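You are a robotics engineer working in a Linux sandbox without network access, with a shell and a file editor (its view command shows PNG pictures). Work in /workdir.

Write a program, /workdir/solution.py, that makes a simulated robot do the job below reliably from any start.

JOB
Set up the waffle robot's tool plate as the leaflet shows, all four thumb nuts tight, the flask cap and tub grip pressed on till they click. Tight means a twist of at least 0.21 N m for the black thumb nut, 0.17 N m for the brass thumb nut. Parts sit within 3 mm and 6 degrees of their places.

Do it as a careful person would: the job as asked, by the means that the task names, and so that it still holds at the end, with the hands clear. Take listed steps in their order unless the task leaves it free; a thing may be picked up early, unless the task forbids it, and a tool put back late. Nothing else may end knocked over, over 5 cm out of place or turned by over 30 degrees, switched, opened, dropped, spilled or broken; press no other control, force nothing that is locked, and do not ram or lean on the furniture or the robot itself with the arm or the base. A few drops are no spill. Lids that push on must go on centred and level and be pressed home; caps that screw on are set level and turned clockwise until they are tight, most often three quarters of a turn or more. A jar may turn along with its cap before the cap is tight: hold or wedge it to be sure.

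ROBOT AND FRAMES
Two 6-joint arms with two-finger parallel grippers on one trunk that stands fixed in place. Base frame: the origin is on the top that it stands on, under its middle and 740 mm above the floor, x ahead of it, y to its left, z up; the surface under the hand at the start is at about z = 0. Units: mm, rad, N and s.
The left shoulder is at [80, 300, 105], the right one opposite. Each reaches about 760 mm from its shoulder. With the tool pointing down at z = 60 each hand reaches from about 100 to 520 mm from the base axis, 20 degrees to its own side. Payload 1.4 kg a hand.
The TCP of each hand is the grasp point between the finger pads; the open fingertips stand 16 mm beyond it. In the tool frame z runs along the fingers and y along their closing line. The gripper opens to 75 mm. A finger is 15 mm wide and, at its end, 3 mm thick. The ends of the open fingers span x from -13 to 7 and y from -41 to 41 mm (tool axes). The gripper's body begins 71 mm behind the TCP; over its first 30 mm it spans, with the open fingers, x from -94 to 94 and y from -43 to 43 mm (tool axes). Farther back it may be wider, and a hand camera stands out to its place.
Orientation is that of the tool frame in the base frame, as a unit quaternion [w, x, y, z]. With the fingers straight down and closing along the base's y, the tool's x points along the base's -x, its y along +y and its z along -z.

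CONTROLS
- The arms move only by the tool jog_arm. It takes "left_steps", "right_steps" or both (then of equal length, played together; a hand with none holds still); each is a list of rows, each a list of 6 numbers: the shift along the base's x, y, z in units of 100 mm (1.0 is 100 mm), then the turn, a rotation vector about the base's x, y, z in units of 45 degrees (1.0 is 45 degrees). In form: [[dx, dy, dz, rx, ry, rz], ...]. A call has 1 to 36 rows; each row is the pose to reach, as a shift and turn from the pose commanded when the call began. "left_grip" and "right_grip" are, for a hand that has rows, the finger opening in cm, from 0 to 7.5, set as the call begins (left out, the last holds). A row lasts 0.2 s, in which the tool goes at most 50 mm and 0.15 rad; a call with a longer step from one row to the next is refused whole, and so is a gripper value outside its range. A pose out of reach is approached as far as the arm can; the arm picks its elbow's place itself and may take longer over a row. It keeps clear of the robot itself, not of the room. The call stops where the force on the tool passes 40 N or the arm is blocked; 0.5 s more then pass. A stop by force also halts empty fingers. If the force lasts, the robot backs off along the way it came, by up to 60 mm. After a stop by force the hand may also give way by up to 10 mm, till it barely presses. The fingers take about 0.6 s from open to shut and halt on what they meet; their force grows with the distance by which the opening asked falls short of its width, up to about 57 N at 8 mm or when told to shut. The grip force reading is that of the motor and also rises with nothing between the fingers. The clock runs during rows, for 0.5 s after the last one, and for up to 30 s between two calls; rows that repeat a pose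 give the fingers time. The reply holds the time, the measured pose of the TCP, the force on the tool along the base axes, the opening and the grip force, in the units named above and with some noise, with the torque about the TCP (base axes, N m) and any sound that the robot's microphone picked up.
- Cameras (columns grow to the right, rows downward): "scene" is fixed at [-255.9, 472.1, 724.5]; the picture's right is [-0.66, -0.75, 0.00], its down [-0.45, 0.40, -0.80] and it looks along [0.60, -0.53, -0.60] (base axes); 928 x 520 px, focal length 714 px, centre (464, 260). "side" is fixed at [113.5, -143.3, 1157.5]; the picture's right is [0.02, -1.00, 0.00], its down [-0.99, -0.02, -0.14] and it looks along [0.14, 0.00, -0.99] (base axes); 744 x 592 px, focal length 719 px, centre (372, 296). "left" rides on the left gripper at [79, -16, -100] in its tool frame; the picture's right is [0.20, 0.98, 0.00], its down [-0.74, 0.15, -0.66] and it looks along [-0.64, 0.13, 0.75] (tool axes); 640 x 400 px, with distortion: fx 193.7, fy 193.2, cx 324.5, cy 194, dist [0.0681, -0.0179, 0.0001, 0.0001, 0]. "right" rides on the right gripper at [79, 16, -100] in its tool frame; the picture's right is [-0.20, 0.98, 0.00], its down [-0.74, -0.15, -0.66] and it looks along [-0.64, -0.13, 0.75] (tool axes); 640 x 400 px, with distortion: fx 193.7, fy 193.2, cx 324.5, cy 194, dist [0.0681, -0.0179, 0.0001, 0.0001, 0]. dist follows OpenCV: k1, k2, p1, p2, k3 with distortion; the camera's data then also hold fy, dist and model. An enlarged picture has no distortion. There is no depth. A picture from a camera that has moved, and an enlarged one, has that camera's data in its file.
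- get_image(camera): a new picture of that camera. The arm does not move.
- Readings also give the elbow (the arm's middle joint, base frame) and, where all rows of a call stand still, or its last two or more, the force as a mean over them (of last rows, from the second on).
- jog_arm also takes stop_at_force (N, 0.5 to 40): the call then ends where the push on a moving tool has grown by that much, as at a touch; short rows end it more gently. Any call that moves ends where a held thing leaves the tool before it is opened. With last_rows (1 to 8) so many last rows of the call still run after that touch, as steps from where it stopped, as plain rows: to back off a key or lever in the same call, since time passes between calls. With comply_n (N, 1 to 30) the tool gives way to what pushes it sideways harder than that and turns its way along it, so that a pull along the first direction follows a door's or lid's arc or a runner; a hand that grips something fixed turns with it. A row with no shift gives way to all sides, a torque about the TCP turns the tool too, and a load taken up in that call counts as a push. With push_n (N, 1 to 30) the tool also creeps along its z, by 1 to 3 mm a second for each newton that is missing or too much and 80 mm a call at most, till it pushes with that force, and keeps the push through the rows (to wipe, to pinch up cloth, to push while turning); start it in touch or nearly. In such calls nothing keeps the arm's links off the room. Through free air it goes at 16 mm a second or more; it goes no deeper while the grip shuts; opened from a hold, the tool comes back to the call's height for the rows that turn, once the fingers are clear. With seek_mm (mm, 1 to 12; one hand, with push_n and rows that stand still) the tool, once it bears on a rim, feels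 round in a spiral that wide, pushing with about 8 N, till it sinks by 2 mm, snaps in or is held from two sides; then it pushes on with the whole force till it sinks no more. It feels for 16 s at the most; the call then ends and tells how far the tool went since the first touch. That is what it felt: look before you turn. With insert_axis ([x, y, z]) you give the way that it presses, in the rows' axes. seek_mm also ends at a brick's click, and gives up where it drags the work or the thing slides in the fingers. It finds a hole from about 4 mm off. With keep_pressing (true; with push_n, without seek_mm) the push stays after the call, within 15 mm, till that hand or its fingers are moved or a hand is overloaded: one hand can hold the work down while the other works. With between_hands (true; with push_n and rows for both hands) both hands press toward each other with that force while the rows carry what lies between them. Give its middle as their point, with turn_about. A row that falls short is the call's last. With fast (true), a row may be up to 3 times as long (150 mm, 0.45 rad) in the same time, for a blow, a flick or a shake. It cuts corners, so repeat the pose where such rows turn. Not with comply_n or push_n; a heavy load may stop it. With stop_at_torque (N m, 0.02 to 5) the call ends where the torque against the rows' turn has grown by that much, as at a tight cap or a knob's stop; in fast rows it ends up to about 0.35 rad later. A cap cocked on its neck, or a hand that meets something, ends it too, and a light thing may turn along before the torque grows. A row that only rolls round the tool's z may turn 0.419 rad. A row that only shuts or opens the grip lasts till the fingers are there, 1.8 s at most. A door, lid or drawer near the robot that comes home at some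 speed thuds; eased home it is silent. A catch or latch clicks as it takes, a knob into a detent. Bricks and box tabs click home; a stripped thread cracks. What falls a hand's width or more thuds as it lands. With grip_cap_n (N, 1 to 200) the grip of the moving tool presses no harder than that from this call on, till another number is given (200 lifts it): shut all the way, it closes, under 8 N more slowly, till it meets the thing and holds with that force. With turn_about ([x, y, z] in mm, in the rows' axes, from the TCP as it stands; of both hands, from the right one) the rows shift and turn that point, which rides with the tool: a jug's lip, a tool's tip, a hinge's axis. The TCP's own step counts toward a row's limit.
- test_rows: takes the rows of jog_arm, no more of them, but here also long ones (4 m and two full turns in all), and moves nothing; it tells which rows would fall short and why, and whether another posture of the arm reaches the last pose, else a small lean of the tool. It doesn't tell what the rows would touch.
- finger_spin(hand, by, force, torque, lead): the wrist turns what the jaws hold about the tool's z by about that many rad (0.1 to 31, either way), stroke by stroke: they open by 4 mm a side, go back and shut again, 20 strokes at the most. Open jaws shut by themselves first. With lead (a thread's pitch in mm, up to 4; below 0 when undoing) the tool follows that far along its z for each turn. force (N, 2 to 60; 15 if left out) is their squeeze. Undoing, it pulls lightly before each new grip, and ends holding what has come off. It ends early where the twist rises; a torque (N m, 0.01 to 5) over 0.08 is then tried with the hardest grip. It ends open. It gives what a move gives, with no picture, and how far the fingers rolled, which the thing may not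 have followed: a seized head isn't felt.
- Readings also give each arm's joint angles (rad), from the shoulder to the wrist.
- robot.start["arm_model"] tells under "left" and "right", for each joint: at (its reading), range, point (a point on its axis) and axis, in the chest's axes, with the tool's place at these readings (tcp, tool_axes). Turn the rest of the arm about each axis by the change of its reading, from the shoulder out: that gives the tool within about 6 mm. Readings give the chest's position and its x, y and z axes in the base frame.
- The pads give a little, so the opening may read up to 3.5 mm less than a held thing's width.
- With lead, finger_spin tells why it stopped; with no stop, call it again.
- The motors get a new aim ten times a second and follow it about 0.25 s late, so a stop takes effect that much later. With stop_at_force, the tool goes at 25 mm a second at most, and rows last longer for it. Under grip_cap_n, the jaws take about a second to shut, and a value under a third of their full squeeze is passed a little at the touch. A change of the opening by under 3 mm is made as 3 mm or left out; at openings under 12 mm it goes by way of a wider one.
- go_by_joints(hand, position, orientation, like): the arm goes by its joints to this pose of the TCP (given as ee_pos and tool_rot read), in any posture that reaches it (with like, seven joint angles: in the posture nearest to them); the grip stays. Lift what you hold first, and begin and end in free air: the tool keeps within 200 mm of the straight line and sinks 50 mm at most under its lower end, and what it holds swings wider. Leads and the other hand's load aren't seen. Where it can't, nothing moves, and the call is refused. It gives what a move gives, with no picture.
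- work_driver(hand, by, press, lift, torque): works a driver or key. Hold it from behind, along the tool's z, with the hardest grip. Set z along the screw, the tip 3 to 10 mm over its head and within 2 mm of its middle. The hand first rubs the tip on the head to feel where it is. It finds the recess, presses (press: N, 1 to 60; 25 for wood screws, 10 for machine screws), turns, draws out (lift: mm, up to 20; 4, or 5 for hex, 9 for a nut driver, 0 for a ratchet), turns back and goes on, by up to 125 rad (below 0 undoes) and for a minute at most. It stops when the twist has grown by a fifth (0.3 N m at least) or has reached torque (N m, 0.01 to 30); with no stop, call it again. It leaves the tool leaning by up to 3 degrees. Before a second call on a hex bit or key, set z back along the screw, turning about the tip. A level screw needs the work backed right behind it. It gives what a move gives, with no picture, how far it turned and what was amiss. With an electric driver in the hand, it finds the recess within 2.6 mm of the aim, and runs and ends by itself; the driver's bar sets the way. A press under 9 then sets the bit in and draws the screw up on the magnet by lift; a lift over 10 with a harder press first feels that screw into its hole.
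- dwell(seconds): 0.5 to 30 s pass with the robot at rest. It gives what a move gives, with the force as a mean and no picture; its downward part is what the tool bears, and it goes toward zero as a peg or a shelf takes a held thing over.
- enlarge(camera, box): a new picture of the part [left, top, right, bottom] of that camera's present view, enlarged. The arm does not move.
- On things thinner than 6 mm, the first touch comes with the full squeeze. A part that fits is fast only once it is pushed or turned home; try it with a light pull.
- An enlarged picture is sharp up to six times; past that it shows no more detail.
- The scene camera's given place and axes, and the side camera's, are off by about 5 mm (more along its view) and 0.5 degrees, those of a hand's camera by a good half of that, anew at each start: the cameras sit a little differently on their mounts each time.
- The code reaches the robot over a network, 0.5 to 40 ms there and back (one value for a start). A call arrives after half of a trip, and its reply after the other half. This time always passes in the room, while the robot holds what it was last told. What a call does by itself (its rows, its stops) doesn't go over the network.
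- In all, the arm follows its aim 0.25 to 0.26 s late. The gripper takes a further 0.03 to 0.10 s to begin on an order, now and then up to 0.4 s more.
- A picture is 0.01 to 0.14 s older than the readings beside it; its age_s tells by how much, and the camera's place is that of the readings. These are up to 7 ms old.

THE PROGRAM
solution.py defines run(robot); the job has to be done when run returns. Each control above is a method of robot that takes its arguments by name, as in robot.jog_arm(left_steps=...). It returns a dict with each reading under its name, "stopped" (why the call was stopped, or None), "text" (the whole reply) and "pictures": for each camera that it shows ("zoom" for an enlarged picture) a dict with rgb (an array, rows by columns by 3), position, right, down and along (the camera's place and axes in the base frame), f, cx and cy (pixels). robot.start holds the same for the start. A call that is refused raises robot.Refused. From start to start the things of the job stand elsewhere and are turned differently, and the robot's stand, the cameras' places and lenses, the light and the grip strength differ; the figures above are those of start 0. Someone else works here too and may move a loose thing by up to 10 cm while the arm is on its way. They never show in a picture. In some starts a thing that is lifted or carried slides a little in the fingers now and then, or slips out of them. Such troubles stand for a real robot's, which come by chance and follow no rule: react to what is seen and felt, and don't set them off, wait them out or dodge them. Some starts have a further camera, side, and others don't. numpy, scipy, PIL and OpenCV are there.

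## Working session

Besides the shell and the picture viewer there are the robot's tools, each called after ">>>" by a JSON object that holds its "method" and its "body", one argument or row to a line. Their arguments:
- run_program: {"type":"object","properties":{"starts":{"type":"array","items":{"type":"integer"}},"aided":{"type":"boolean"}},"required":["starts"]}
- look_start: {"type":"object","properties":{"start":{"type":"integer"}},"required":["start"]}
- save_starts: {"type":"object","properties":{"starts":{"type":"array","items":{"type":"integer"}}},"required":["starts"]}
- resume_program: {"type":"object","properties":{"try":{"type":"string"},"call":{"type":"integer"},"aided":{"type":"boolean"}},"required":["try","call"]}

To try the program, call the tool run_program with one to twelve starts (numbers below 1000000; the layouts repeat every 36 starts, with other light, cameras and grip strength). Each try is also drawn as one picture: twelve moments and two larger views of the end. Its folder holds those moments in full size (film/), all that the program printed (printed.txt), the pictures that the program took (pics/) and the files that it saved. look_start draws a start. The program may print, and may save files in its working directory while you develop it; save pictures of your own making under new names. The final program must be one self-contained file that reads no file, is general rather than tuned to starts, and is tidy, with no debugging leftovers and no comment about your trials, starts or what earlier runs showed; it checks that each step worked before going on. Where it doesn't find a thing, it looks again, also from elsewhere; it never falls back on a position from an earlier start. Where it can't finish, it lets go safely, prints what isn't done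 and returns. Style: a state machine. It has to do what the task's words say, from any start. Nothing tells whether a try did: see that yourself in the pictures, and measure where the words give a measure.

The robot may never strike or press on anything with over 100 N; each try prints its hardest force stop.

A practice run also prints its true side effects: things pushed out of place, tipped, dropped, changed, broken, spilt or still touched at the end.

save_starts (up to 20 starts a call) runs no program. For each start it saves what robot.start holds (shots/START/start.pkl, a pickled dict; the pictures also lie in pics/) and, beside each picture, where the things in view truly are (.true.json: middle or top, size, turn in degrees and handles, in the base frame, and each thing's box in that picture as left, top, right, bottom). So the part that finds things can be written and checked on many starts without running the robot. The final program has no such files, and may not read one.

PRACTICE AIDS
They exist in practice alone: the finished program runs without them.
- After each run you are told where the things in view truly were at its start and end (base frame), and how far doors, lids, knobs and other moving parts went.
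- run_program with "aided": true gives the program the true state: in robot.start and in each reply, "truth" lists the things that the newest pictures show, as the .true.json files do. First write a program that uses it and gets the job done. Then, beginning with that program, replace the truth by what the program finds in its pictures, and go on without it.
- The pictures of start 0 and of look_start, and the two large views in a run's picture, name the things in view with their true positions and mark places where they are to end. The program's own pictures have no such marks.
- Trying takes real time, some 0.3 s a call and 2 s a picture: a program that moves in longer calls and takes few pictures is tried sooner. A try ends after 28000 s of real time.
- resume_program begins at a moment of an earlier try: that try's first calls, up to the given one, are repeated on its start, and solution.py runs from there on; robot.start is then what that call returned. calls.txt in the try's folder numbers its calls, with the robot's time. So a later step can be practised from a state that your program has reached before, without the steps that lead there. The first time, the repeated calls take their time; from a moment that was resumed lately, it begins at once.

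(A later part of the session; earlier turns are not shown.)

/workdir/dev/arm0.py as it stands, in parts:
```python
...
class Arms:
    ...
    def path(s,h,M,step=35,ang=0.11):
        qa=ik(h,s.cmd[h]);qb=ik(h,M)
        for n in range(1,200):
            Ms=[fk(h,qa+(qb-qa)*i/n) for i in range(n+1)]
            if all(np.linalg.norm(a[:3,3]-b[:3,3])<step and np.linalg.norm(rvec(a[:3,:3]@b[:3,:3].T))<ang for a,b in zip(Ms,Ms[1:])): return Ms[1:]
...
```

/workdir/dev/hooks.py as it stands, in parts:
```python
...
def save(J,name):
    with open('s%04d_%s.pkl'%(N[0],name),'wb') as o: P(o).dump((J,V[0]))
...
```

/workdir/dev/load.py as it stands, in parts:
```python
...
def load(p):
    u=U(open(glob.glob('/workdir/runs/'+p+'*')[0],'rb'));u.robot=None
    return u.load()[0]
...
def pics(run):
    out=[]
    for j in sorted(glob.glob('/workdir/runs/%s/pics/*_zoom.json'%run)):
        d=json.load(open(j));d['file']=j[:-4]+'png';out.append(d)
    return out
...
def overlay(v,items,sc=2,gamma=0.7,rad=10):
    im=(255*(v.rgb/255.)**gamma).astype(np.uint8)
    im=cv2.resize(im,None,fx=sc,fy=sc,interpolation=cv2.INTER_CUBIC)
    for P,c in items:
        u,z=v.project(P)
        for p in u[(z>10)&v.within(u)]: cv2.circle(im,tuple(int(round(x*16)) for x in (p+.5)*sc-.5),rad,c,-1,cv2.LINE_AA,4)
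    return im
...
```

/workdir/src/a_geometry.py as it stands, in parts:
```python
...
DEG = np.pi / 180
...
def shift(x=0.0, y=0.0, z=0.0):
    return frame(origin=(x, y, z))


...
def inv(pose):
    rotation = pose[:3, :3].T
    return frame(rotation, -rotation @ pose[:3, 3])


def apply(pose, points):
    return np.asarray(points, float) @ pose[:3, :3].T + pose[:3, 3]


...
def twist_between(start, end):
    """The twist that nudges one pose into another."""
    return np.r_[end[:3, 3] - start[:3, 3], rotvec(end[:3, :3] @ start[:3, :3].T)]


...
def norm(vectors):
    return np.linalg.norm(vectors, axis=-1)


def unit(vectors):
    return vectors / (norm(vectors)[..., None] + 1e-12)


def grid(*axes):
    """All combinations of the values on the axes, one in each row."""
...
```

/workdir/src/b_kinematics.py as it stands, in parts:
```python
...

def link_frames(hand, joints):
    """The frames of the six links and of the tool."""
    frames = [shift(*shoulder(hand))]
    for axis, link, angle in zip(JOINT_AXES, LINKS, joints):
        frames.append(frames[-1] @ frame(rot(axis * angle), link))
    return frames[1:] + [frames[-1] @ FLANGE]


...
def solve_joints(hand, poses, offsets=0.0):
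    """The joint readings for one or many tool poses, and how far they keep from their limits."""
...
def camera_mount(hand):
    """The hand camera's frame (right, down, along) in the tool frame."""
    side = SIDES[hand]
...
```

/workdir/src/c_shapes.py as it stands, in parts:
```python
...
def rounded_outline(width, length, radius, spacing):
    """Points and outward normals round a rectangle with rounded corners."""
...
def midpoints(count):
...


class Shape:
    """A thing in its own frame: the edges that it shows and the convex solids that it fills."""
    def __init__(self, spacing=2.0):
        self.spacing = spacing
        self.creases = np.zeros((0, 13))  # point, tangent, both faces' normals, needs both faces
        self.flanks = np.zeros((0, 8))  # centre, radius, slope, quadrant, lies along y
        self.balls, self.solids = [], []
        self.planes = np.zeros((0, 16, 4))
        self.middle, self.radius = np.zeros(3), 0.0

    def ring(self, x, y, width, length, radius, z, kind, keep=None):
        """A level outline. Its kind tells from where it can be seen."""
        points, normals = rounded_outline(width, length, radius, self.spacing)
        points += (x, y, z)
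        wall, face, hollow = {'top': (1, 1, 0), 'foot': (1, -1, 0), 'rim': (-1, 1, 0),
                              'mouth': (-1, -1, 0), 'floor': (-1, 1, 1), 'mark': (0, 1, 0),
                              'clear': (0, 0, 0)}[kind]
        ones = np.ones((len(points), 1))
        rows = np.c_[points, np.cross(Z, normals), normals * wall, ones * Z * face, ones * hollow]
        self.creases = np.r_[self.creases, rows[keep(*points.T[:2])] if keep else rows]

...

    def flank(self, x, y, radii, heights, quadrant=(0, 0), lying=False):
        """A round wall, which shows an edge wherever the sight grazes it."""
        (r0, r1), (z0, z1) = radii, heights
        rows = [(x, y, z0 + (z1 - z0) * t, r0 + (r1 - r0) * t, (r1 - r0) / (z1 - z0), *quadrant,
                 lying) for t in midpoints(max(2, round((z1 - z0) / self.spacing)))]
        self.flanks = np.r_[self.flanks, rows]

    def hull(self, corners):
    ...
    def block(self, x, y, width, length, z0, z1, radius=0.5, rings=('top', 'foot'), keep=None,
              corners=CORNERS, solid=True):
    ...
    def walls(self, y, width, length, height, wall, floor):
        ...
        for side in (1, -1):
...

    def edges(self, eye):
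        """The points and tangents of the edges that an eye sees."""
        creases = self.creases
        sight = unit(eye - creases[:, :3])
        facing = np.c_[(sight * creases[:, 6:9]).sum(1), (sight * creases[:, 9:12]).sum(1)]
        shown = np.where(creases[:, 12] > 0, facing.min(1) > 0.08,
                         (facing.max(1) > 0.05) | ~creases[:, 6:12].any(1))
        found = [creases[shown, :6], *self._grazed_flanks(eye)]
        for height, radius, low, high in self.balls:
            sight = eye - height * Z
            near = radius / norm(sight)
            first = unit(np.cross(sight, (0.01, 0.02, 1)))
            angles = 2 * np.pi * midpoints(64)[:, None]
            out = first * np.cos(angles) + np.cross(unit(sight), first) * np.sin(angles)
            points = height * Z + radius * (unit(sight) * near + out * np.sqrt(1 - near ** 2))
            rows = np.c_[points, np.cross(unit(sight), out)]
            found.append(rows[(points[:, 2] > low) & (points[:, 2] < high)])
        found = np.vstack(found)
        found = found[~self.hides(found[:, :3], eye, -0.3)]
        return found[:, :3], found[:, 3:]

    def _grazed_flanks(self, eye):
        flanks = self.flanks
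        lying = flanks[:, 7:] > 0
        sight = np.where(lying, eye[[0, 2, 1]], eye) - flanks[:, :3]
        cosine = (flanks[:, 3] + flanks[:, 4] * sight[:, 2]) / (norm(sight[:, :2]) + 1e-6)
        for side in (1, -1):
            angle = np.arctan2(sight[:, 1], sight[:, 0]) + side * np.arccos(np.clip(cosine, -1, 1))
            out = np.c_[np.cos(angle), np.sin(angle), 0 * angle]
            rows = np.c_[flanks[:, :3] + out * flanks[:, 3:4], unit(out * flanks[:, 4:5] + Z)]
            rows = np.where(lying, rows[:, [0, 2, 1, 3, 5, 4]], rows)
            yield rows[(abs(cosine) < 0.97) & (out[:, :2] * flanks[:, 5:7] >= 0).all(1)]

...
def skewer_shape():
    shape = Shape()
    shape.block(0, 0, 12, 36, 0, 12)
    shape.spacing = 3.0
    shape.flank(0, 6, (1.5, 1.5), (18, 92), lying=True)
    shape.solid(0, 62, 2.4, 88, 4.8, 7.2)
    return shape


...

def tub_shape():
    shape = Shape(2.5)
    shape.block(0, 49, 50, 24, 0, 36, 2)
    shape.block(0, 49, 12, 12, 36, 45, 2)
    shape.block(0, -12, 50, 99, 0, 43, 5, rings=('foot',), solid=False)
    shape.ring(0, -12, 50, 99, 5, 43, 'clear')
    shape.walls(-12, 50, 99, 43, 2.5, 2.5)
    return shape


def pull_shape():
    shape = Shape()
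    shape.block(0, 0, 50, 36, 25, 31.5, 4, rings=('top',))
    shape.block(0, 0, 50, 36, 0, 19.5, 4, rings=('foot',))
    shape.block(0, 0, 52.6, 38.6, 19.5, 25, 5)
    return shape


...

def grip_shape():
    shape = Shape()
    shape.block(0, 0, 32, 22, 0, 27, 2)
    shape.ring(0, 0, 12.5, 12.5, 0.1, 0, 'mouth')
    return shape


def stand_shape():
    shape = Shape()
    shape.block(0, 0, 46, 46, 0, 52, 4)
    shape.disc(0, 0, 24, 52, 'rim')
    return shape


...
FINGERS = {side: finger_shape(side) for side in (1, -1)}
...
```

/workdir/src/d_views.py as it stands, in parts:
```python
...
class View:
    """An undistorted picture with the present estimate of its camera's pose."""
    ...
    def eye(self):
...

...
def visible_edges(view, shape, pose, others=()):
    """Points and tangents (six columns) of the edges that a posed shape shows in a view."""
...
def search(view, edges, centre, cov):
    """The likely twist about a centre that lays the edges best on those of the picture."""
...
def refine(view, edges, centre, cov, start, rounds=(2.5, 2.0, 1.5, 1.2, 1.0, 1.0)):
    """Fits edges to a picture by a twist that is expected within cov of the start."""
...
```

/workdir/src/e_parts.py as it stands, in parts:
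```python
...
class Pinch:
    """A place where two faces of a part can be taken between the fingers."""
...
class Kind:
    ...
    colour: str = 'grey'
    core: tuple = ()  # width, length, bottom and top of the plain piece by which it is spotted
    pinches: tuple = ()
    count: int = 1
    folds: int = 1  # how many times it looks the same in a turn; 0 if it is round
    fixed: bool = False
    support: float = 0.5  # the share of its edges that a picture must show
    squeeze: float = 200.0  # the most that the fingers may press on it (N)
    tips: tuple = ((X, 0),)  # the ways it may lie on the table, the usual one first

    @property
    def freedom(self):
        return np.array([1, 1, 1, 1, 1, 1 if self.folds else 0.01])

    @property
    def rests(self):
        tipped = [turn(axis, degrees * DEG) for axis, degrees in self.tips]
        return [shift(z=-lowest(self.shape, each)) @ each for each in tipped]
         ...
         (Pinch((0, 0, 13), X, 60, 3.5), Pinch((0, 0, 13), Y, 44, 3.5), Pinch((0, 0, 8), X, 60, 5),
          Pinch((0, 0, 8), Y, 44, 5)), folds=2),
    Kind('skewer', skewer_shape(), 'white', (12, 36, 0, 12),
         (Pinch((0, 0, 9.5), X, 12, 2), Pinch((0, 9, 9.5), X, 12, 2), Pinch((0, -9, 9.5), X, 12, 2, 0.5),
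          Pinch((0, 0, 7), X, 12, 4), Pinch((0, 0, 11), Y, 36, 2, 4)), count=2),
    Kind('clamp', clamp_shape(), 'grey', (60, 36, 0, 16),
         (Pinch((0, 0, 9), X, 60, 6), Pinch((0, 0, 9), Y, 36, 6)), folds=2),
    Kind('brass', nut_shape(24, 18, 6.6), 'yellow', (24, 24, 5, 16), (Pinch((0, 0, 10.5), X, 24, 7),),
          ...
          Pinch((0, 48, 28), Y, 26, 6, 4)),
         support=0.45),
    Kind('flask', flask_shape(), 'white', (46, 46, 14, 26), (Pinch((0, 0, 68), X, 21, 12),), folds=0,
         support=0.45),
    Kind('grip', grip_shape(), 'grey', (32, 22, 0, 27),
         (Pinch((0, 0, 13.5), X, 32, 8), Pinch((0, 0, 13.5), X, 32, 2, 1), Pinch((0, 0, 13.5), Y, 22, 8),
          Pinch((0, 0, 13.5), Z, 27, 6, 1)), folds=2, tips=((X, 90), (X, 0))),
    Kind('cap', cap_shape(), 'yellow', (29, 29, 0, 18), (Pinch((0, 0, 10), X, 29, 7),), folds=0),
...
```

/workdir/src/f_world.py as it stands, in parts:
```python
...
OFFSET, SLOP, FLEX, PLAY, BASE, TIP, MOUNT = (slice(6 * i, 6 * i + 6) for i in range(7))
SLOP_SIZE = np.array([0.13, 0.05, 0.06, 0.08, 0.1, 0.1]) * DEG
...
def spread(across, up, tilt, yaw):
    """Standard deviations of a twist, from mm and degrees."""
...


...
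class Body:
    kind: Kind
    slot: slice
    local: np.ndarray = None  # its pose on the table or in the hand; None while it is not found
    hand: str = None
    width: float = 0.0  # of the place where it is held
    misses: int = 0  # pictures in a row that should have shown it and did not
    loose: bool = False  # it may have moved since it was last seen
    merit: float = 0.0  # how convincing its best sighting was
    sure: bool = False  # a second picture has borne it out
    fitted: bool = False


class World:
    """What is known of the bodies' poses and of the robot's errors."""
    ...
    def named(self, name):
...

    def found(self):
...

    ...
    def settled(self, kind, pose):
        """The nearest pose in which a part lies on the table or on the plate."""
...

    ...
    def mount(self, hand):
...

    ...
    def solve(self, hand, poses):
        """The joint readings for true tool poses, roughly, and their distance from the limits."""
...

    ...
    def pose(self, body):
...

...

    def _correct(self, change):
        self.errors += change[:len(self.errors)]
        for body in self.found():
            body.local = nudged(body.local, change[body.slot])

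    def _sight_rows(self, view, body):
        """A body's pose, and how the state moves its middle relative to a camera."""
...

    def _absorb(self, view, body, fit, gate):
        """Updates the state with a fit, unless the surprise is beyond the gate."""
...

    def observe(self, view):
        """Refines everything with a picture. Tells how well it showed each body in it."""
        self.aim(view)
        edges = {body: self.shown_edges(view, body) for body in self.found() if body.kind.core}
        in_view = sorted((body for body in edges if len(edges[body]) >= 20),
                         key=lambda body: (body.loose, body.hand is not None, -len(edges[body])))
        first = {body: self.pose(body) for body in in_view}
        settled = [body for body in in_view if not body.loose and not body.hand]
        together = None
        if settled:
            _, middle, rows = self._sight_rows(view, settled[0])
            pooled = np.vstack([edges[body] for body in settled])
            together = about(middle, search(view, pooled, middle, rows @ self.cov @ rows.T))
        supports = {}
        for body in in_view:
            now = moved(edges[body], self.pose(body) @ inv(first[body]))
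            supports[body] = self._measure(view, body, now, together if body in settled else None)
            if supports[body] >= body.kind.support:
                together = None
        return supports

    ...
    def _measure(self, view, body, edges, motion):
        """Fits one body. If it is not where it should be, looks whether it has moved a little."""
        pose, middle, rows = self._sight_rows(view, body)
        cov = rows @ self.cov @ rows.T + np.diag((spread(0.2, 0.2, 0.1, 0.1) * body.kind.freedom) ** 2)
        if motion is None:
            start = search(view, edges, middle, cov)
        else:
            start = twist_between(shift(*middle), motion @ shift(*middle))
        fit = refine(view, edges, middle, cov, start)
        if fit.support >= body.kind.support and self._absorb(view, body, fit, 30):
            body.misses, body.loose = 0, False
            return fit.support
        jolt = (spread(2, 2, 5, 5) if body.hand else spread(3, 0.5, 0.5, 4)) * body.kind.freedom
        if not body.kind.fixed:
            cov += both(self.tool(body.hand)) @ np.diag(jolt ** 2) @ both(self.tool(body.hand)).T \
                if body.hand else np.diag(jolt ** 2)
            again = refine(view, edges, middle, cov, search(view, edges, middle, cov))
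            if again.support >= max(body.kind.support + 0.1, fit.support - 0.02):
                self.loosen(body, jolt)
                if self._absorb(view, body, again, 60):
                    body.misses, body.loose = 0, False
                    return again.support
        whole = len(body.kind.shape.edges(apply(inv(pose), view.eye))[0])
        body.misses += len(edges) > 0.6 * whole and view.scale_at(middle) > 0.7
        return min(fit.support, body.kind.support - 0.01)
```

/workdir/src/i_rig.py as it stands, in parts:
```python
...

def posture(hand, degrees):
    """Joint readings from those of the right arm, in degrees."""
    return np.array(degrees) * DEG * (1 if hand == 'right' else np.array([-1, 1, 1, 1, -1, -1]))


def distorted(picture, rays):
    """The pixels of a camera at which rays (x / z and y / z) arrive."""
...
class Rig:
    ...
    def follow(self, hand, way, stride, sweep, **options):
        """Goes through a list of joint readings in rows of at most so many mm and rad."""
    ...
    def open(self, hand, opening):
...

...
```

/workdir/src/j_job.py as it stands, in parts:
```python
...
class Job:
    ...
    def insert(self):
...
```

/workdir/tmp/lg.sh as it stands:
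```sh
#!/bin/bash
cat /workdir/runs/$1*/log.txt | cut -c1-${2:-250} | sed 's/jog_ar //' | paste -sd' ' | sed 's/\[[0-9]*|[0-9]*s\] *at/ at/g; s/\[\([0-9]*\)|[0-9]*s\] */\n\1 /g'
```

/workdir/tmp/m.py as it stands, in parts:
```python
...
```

View /workdir/tmp/leaf.png

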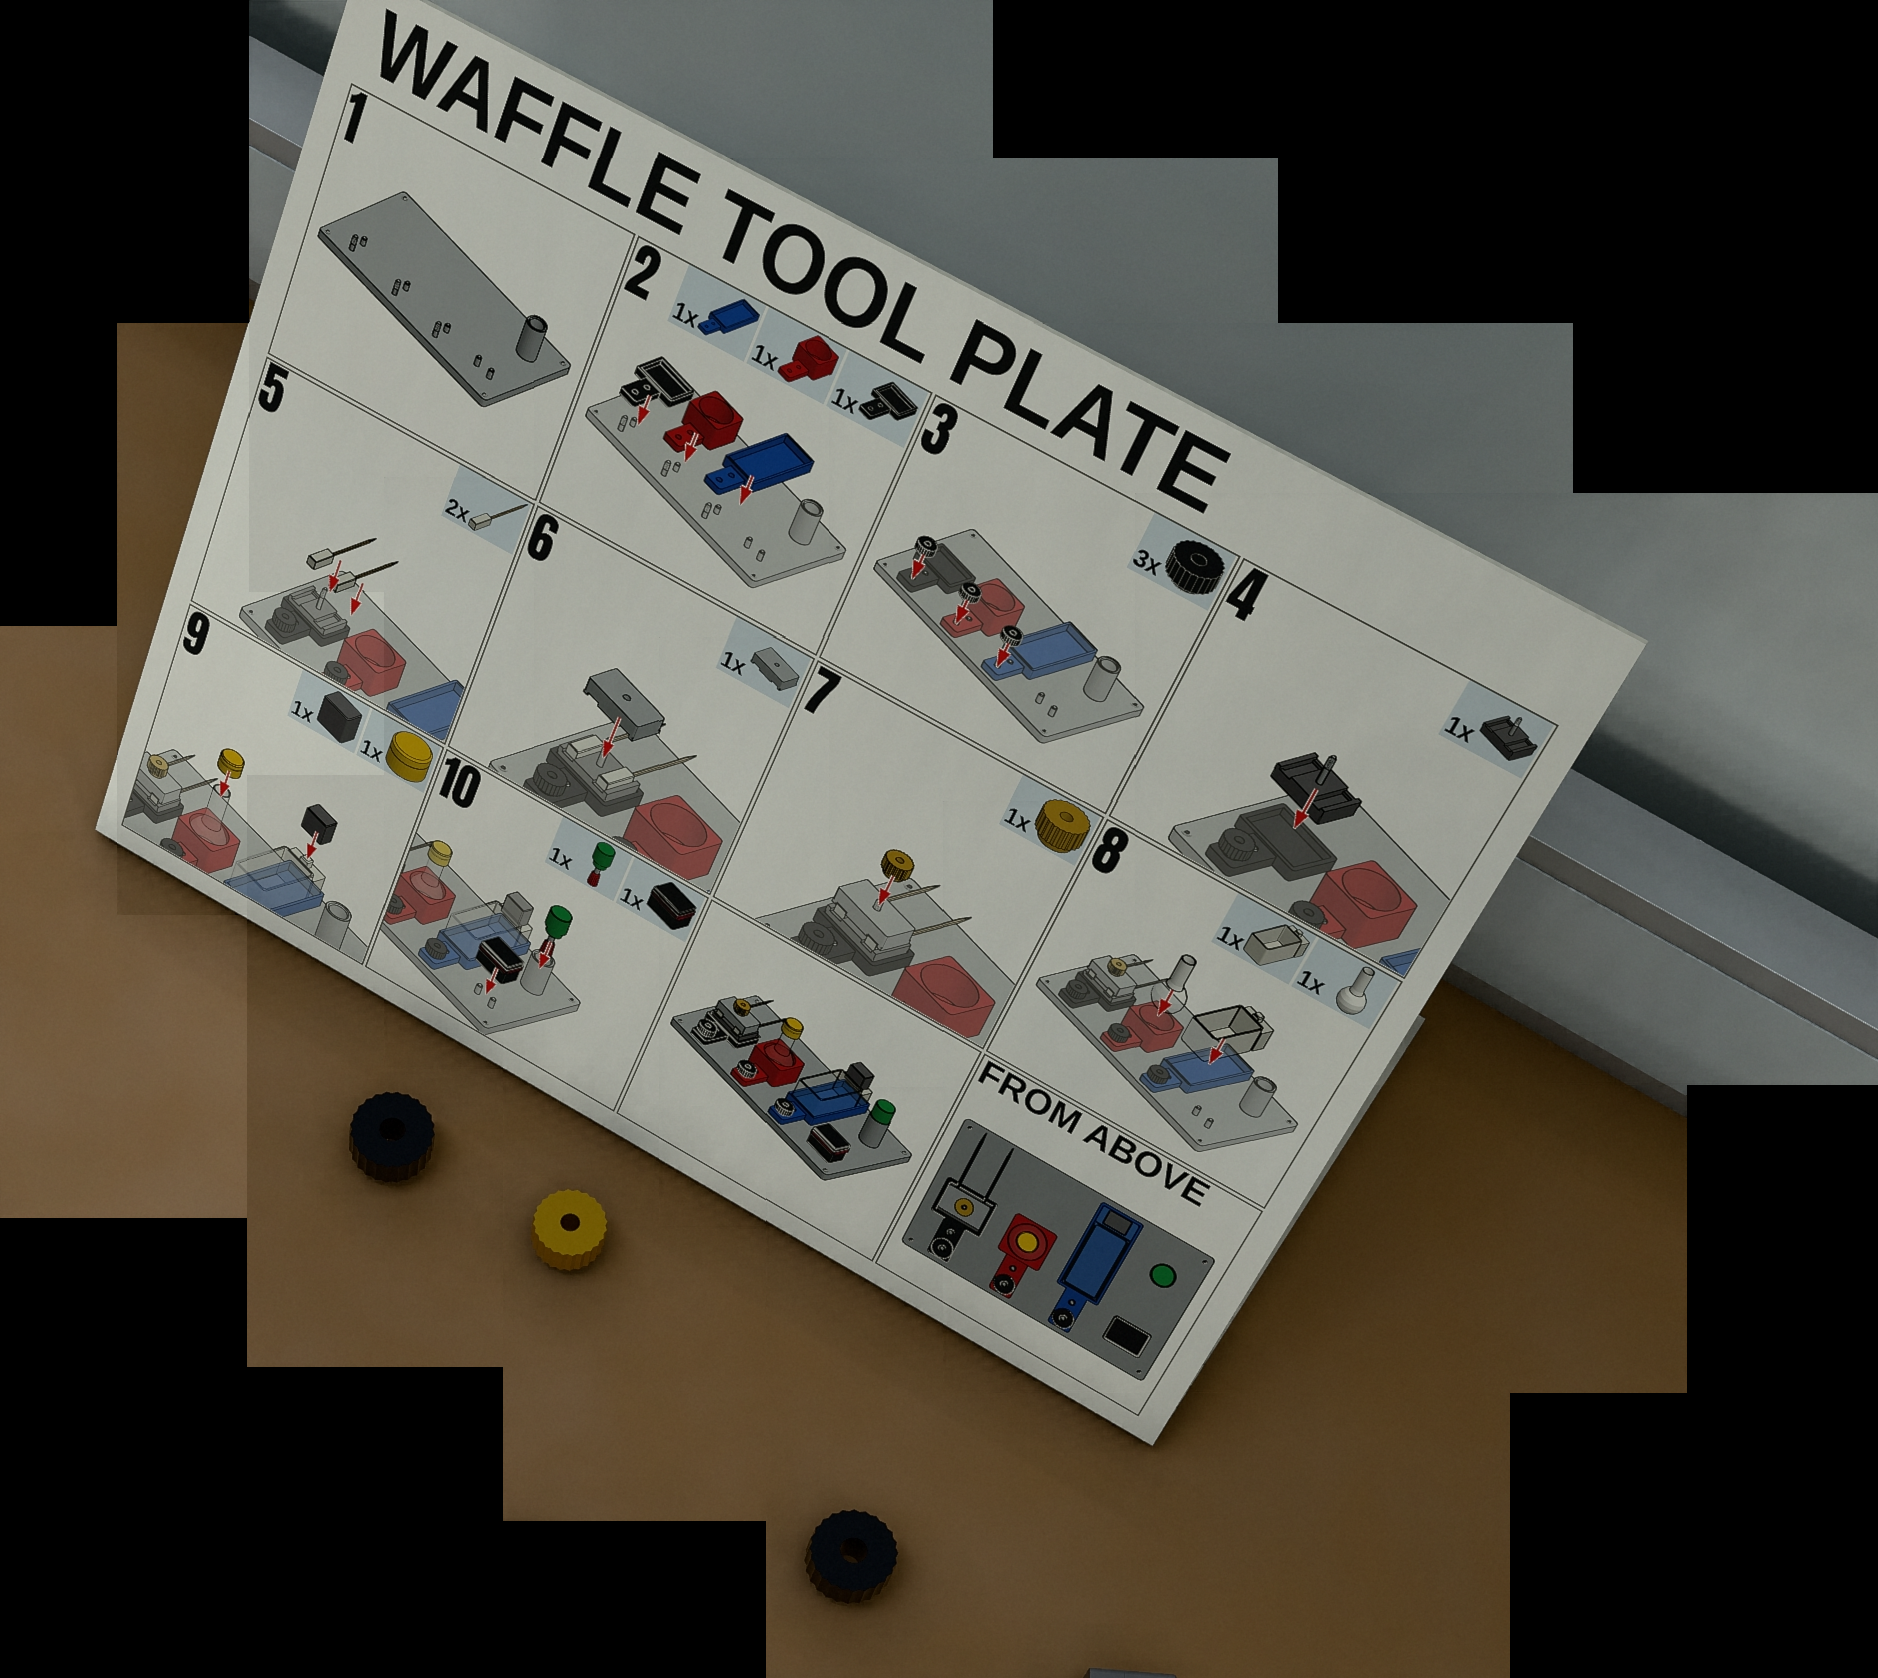

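```bash
cd /workdir/runs/023_start5; python3 ../../tmp/m.py ../../tmp/o.png 2 1.2 v099.jpg v100.jpg v104.jpg v105.jpg; cd /workdir; grep -h gated runs/023_*/log.txt | cut -c1-60 | paste -sd' '; tmp/lg.sh 023_start0 | tail -8 | cut -c1-220; tmp/lg.sh 023_start3 | tail -6 | cut -c1-220
```

```text
[62|97s]       gated tub 0.65 35/30 [22|35s]       gated grip 0.83 64/30 [363|534s]       gated dock 0.97 51/30 [363|534s]       gated skewer 0.94 54/30 [363|534s]       gated holder 0.99 40/30 [354|503s]       gated skewer 0.84 31/30 [362|514s]       gated body 0.95 55/30 [362|514s]       gated skewer 0.98 52/30 [402|556s]       gated clamp 0.95 36/30 [402|557s]       gated skewer 0.98 31/30 [423|597s]       gated clamp 0.94 63/30 [423|597s]       gated brass 0.91 51/30 [432|622s]       gated plate 0.97 30/30 [435|631s]       gated clamp 0.97 115/30 [435|631s]       gated brass 0.89 49/30 [453|659s]       gated clamp 0.72 39/30 [540|765s]       gated tub 0.93 30/30
90 CHECK [0.3 0.1 -0.1] 0.2 
90 CHOOSE flask holder try 0 missing [] 
90 APPROACH holder left w30 tilt 9 skew 0 at [149 -80 0] -> final 
91 r 17 [-53.7 -335.6 249.1]  -> [198.0 -538.5 305.5] F [0 0 -3] M [-0.07 -0.05 -0.04] gap 35.2 0.0   t110  at [0.5 -0.3 1.6] 
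92 l 29 [-67.7 -558.9 -247.8]  -> [131.3 -19.2 58.8] F [0 2 0] M [0.05 0.01 -0.06] gap 75.0 0.0   t116  at [0.2 0.4 -0.3] 
93 l 1 [0.0 0.0 0.0] {'left_grip': 4.4} -> [130.5 -19.2 58.6] F [1 1 -0] M [0.04 0.01 -0.02] gap 44.0 0.1   t117 
94 view 20 left plate 0.84 holder 0.09 
94 GIVE_UP 
252 CHOOSE black nut of the fork dock try 0 missing [] 
252 APPROACH nut right w28 tilt 29 skew 0 at [542 -14 0] -> final 
253 r 19 [290.5 105.5 -30.1]  -> [535.7 -26.0 42.5] F [2 2 2] M [-0.05 0.06 0.03] gap 39.7 0.1   t404  at [-0.6 1.7 5.4] 
254 r 1 [0.0 0.0 0.0] {'right_grip': 4.2} -> [535.2 -25.9 38.6] F [4 3 0] M [-0.04 0.02 0.07] gap 42.7 0.1   t406 
255 view 64 right nut 0.16 
255 GIVE_UP 
```

View /workdir/tmp/o.png

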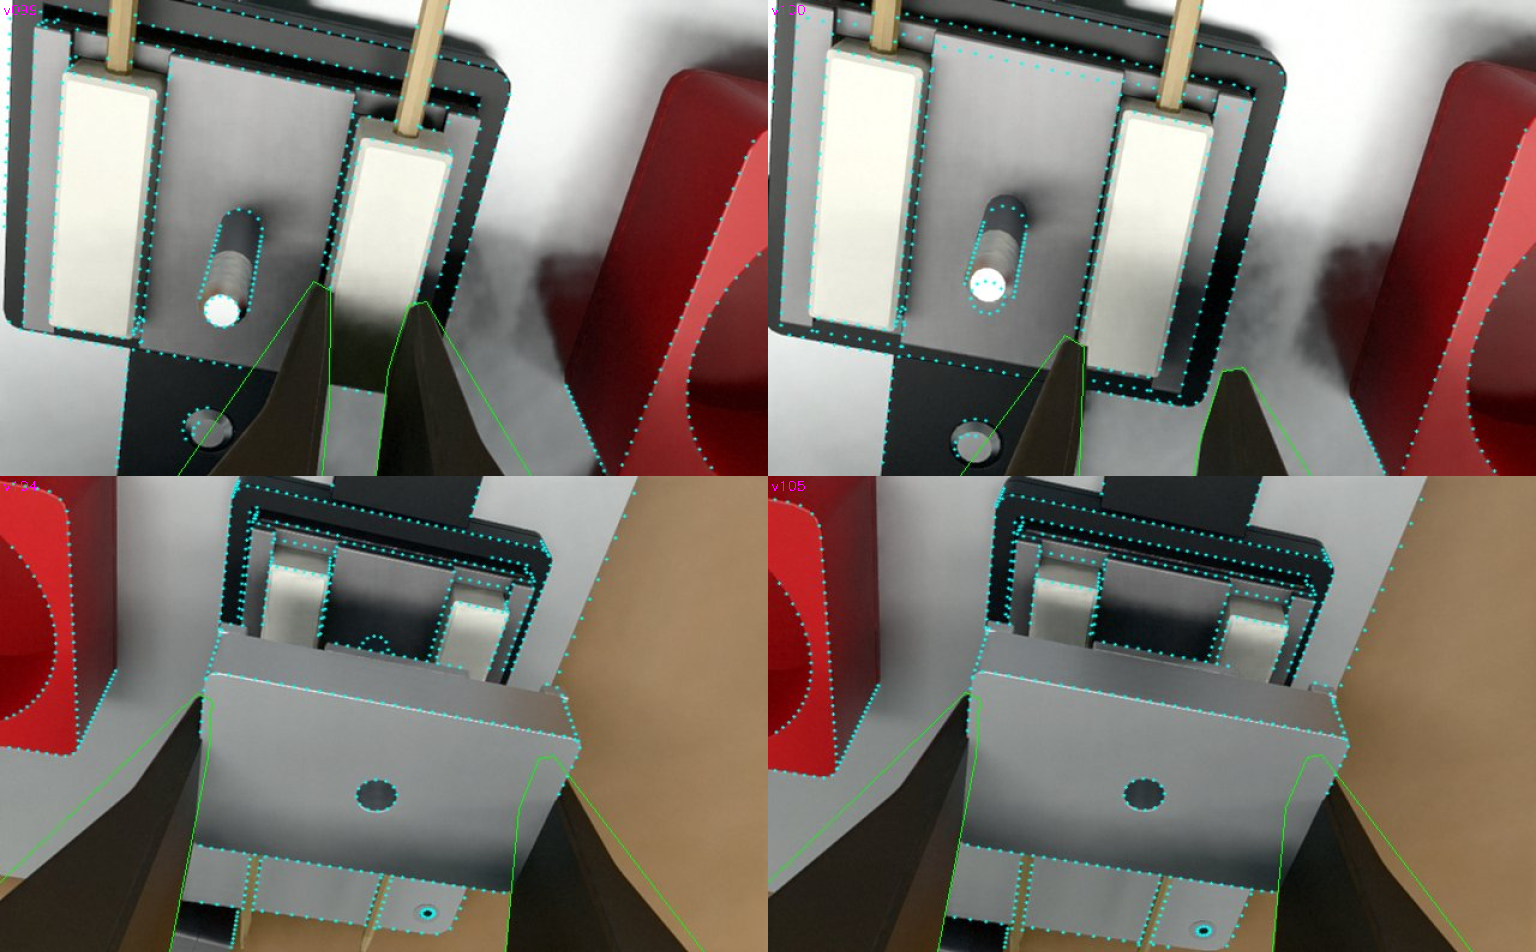

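```bash
cd /workdir; cp -r src tmp/src_023; python3 - <<'EOF'
import re
def sub(fn,a,b,n=1):
    s=open('src/'+fn).read();assert s.count(a)>=1,(fn,a);open('src/'+fn,'w').write(s.replace(a,b) if n==0 else s.replace(a,b,n))
# shapes
sub('c_shapes.py','''        self.flanks = np.zeros((0, 8))  # centre, radius, slope, quadrant, lies along y
''','''        self.flanks = np.zeros((0, 7))  # centre, radius, slope, quadrant
        self.wires = np.zeros((0, 7))  # point on the axis, tangent, radius
''')
sub('c_shapes.py',"""'clear': (0, 0, 0)}[kind]""","""'seam': (1, 0, 0), 'clear': (0, 0, 0)}[kind]""")
sub('c_shapes.py','''    def flank(self, x, y, radii, heights, quadrant=(0, 0), lying=False):
        """A round wall, which shows an edge wherever the sight grazes it."""
        (r0, r1), (z0, z1) = radii, heights
        rows = [(x, y, z0 + (z1 - z0) * t, r0 + (r1 - r0) * t, (r1 - r0) / (z1 - z0), *quadrant,
                 lying) for t in midpoints(max(2, round((z1 - z0) / self.spacing)))]
        self.flanks = np.r_[self.flanks, rows]
''','''    def flank(self, x, y, radii, heights, quadrant=(0, 0)):
        """An upright round wall, which shows an edge wherever the sight grazes it."""
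        (r0, r1), (z0, z1) = radii, heights
        rows = [(x, y, z0 + (z1 - z0) * t, r0 + (r1 - r0) * t, (r1 - r0) / (z1 - z0), *quadrant)
                for t in midpoints(max(2, round((z1 - z0) / self.spacing)))]
        self.flanks = np.r_[self.flanks, rows]

    def wire(self, points, tangents, radius):
        """A thin round bar, which shows an edge on either side."""
        ones = np.ones((len(points), 1))
        self.wires = np.r_[self.wires, np.c_[points, ones * tangents, ones * radius]]
''')
sub('c_shapes.py','''        found = [creases[shown, :6], *self._grazed_flanks(eye)]
''','''        found = [creases[shown, :6], *self._grazed_flanks(eye)]
        across = unit(np.cross(self.wires[:, 3:6], eye - self.wires[:, :3])) * self.wires[:, 6:]
        found += [np.c_[self.wires[:, :3] + side * across, self.wires[:, 3:6]] for side in (1, -1)]
''')
sub('c_shapes.py','''        lying = flanks[:, 7:] > 0
        sight = np.where(lying, eye[[0, 2, 1]], eye) - flanks[:, :3]
''','''        sight = eye - flanks[:, :3]
''')
sub('c_shapes.py','''            rows = np.where(lying, rows[:, [0, 2, 1, 3, 5, 4]], rows)
''','')
sub('c_shapes.py','''    shape.spacing = 3.0
    shape.flank(0, 6, (1.5, 1.5), (18, 92), lying=True)
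''','''    shape.wire(grid([0], np.arange(19.5, 92, 3), [6]), Y, 1.5)
''')
s=open('src/c_shapes.py').read()
a=s.index('def tub_shape');b=s.index('def pull_shape')
s=s[:a]+'''def tub_shape():
    shape = Shape(2.5)
    shape.block(0, 49, 50, 24, 0, 36, 2)
    shape.block(0, 49, 12, 12, 36, 45, 2)
    shape.block(0, -12, 48, 97, 0, 41, 4, rings=('foot',), solid=False)
    rim, normals = rounded_outline(47.6, 96.8, 4, 3.0)
    shape.wire(rim + (0, -12, 42), np.cross(Z, normals), 1.2)
    shape.ring(0, -12, 42.6, 90, 2, 2.5, 'floor')
    shape.walls(-12, 48, 97, 41, 1, 2.5)
    return shape


'''+s[b:]
a=s.index('def grip_shape');b=s.index('def stand_shape')
s=s[:a]+'''def grip_shape():
    shape = Shape()
    shape.block(0, 0, 32, 22, 0, 27, 2)
    shape.ring(0, 0, 32, 22, 2, 11, 'seam')
    shape.ring(0, 0, 12.2, 12.2, 0.1, 0, 'mouth')
    return shape


'''+s[b:]
open('src/c_shapes.py','w').write(s)
# kinematics: posture
sub('i_rig.py','''def posture(hand, degrees):
    """Joint readings from those of the right arm, in degrees."""
    return np.array(degrees) * DEG * (1 if hand == 'right' else np.array([-1, 1, 1, 1, -1, -1]))


''','')
sub('b_kinematics.py','''def link_frames(''','''def posture(hand, degrees):
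    """Joint readings from those of the right arm, in degrees."""
    return np.array(degrees) * DEG * (1 if hand == 'right' else np.array([-1, 1, 1, 1, -1, -1]))


def link_frames(''')
EOF
cat > tmp/tubfit.py <<'EOF'
import sys;sys.path.insert(0,'dev')
from load import *
from scipy.optimize import least_squares
def make(p):
    w,l,y,r,h,rho,fw,fl,fy,ow,ol,oy,bw,bfar,bh,th,tw,ty=p
    s=Shape(2.5)
    s.block(0,(37+bfar)/2,bw,bfar-37,0,bh,2);s.block(0,ty,tw,tw,bh,th,2)
    s.block(0,oy,ow,ol,0,41,4,rings=('foot',),solid=False)
    rim,n=rounded_outline(w,l,r,3.0);s.wire(rim+(0,y,h),np.cross(Z,n),rho)
    s.ring(0,fy,fw,fl,2,2.5,'floor');s.walls(-12,47.5,96.5,40.5,0.5,2.5);return s
P0=np.array([47.6,96.8,-12,4,42,1.2,42.6,90,-12,48,97,-12,50,61,36,45,12,49.])
def views():
    out=[]
    for run,sts,lo,hi in [('023_start6',['s0453','s0466','s0485'],504,533),('023_start5',['s0454','s0466'],500,530)]:
        Js=[load(run+'/'+s) for s in sts]
        for d in pics(run):
            if not lo<=int(os.path.basename(d['file'])[:3])<=hi: continue
            d['rgb']=np.array(Image.open(d['file']).convert('RGB'));best=None
            for J in Js:
                v=View('right',d);v.joints=solve_joints('right',v.given@inv(camera_mount('right')))[0];J.world.follow('right',v.joints);J.world.aim(v)
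                back=inv(J.world.mount('right'));b=J.world.named('tub')[0]
                v.screens=[(FINGERS[s],back@shift(y=s*g)) for s in(1,-1) for g in ((24.7,) if b.hand else (27.5,32))]
                T=J.world.pose(b);sh=make(P0);cov=np.diag(spread(2,2,1.5,1)**2)
                others=[(o.kind.shape,J.world.pose(o)) for o in J.world.found() if o is not b]
                for k in range(2):
                    e=visible_edges(v,sh,T,others);m=apply(T,sh.middle)
                    if len(e)<60: break
                    fit=refine(v,e,m,cov,search(v,e,m,cov));T=fit.motion@T;cov/=9
                else:
                    if not best or fit.support>best[0]: best=(fit.support,v,T,others)
            if best: print(run,d['file'][-12:],'%.2f'%best[0]);out.append(best[1:]) if best[0]>0.55 else 0
    return out
if __name__=='__main__':
    V=views();pickle.dump(V,open('tmp/tubv.pkl','wb'))
    ims=[overlay(v,[(visible_edges(v,make(P0),T,o)[:,:3],(255,0,0))],2,1.0)[40:790,350:950] for v,T,o in (V[0],V[3],V[-2])]
    Image.fromarray(np.hstack(ims)).save('tmp/o.png')
EOF
python3 tmp/tubfit.py
```

```text
023_start6 504_zoom.png 0.77
023_start6 506_zoom.png 0.70
023_start6 511_zoom.png 0.67
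023_start6 513_zoom.png 0.67
023_start6 516_zoom.png 0.66
023_start6 519_zoom.png 0.66
023_start6 523_zoom.png 0.71
023_start6 526_zoom.png 0.64
023_start6 529_zoom.png 0.68
023_start6 533_zoom.png 0.73
023_start5 501_zoom.png 0.32
023_start5 504_zoom.png 0.71
023_start5 506_zoom.png 0.66
023_start5 511_zoom.png 0.65
023_start5 514_zoom.png 0.64
023_start5 516_zoom.png 0.55
023_start5 519_zoom.png 0.59
023_start5 521_zoom.png 0.59
023_start5 524_zoom.png 0.58
023_start5 528_zoom.png 0.51
023_start5 530_zoom.png 0.51
```

View /workdir/tmp/o.png

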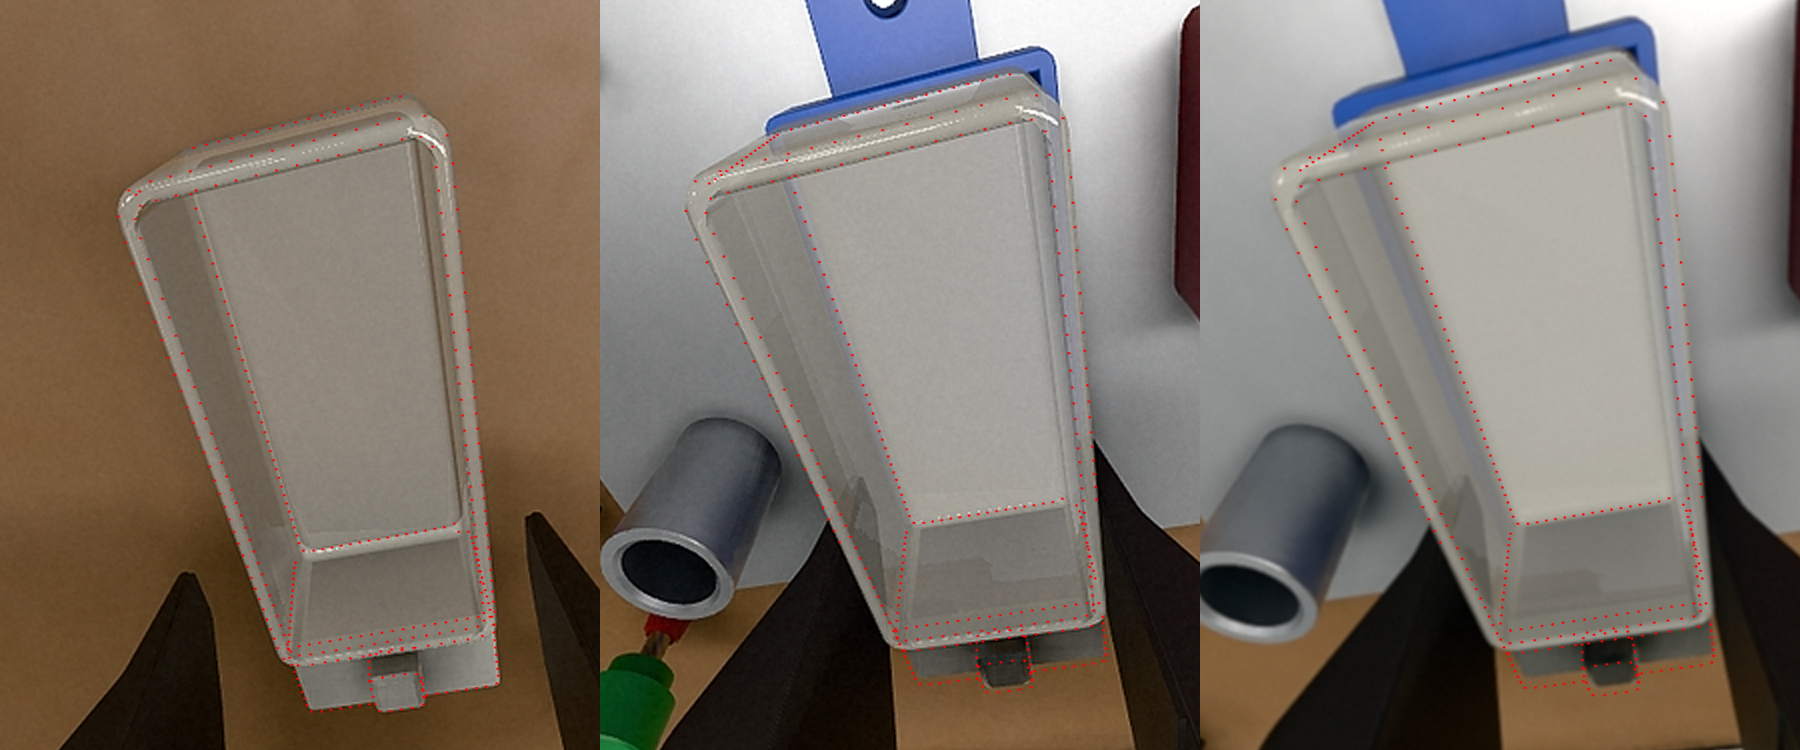

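```bash
cd /workdir; cat > dev/ed.py <<'EOF'
def sub(fn,a,b,n=1):
    p='/workdir/src/'+fn;s=open(p).read();assert s.count(a)>=1,(fn,a)
    assert n==0 or s.count(a)==1,('ambiguous',fn,a)
    open(p,'w').write(s.replace(a,b))
def between(fn,a,b,new):
    p='/workdir/src/'+fn;s=open(p).read();i=s.index(a);j=s.index(b,i) if b else len(s)
    open(p,'w').write(s[:i]+new+s[j:])
EOF
python3 - <<'EOF'
import sys;sys.path.insert(0,'dev')
from ed import *
# ---- parts
sub('e_parts.py','''    tips: tuple = ((X, 0),)  # the ways it may lie on the table, the usual one first
''','''    play: float = 0.0  # how far it can shift in its seat
    reversible: bool = False  # it looks much the same turned end for end
    tips: tuple = ((X, 0),)  # the ways it may lie on the table, the usual one first
''')
sub('e_parts.py','''          Pinch((0, 0, 8), Y, 44, 5)), folds=2),''','''          Pinch((0, 0, 8), Y, 44, 5)), folds=2, play=1),''')
sub('e_parts.py','''Pinch((0, 0, 11), Y, 36, 2, 4)), count=2),''','''Pinch((0, 0, 11), Y, 36, 2, 4)), count=2, play=1),''')
sub('e_parts.py','''Pinch((0, 0, 9), Y, 36, 6)), folds=2),''','''Pinch((0, 0, 9), Y, 36, 6)), folds=2, play=1),''')
sub('e_parts.py','''         support=0.45),
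    Kind('flask\'''','''         support=0.45, play=1),
    Kind('flask\'''')
sub('e_parts.py','''folds=0,
         support=0.45),''','''folds=0,
         support=0.45, play=1.3),''')
sub('e_parts.py','''folds=2, tips=((X, 90), (X, 0))),''','''folds=2, reversible=True,
         tips=((X, 90), (X, 0), (X, 180), (Y, 90))),''')
# ---- world
sub('f_world.py','''    fitted: bool = False

''','''    fitted: bool = False
    lead: np.ndarray = None  # where to look for it when it has gone missing

''')
sub('f_world.py','''    def _correct(self, change):''','''    def jostle(self, point):
        """Allows for a touch having shifted the parts round a point in their seats."""
        for body in self.found():
            if body.fitted and body.kind.play and norm(body.local[:2, 3] - point[:2]) < 65:
                shifts = spread(0.4, 0.05, 0.2, 0.5) * body.kind.play * body.kind.freedom
                self.cov[body.slot, body.slot] += np.diag(shifts ** 2)

    def forget(self, body):
        body.lead = apply(self.pose(body), body.kind.shape.middle)
        body.local, body.hand, body.fitted = None, None, False

    def _correct(self, change):''')
between('f_world.py','''        together = None
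        if settled:''','''        supports = {}''','''        together = self._register(view, settled[0], np.vstack([edges[body] for body in settled])) \\
            if settled else None
''')
sub('f_world.py','''    def observe(self, view):''','''    def _register(self, view, body, edges):
        """The common motion of the edges of bodies at rest. A surprising one means slop in the arm."""
        _, middle, rows = self._sight_rows(view, body)
        cov = rows @ self.cov @ rows.T
        broad = cov + np.diag(spread(1.2, 0.8, 0.2, 0.2) ** 2)
        fit = refine(view, edges, middle, broad, search(view, edges, middle, broad), (1.5, 1.0))
        twist = twist_between(shift(*middle), fit.motion @ shift(*middle))
        cov += np.diag(spread(0.2, 0.3, 0.2, 0.2) ** 2)
        surprise = twist @ np.linalg.solve(np.eye(6) + fit.information @ cov, fit.information @ twist)
        if view.camera in SIDES and fit.support > 0.7 and surprise > 12:
            index = np.arange(len(self.cov))[self.slots[view.camera]][SLOP]
            self.cov[index, index] += (2.5 * SLOP_SIZE) ** 2
        return fit.motion if fit.support > 0.6 else None

    def observe(self, view):''')
between('f_world.py','''        if fit.support >= body.kind.support and self._absorb(view, body, fit, 30):''','''        whole = len(''','''        again, jolt = fit, self._jolt(body)
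        if not body.kind.fixed and (fit.support < body.kind.support + 0.35 or not self._absorb(view, body, fit, 0)):
            again = refine(view, edges, middle, cov + jolt, search(view, edges, middle, cov + jolt))
''')
EOF
sed -n '/def _measure/,$p' src/f_world.py
```

```text
    def _measure(self, view, body, edges, motion):
        """Fits one body. If it is not where it should be, looks whether it has moved a little."""
        pose, middle, rows = self._sight_rows(view, body)
        cov = rows @ self.cov @ rows.T + np.diag((spread(0.2, 0.2, 0.1, 0.1) * body.kind.freedom) ** 2)
        if motion is None:
            start = search(view, edges, middle, cov)
        else:
            start = twist_between(shift(*middle), motion @ shift(*middle))
        fit = refine(view, edges, middle, cov, start)
        again, jolt = fit, self._jolt(body)
        if not body.kind.fixed and (fit.support < body.kind.support + 0.35 or not self._absorb(view, body, fit, 0)):
            again = refine(view, edges, middle, cov + jolt, search(view, edges, middle, cov + jolt))
        whole = len(body.kind.shape.edges(apply(inv(pose), view.eye))[0])
        body.misses += len(edges) > 0.6 * whole and view.scale_at(middle) > 0.7
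        return min(fit.support, body.kind.support - 0.01)
```

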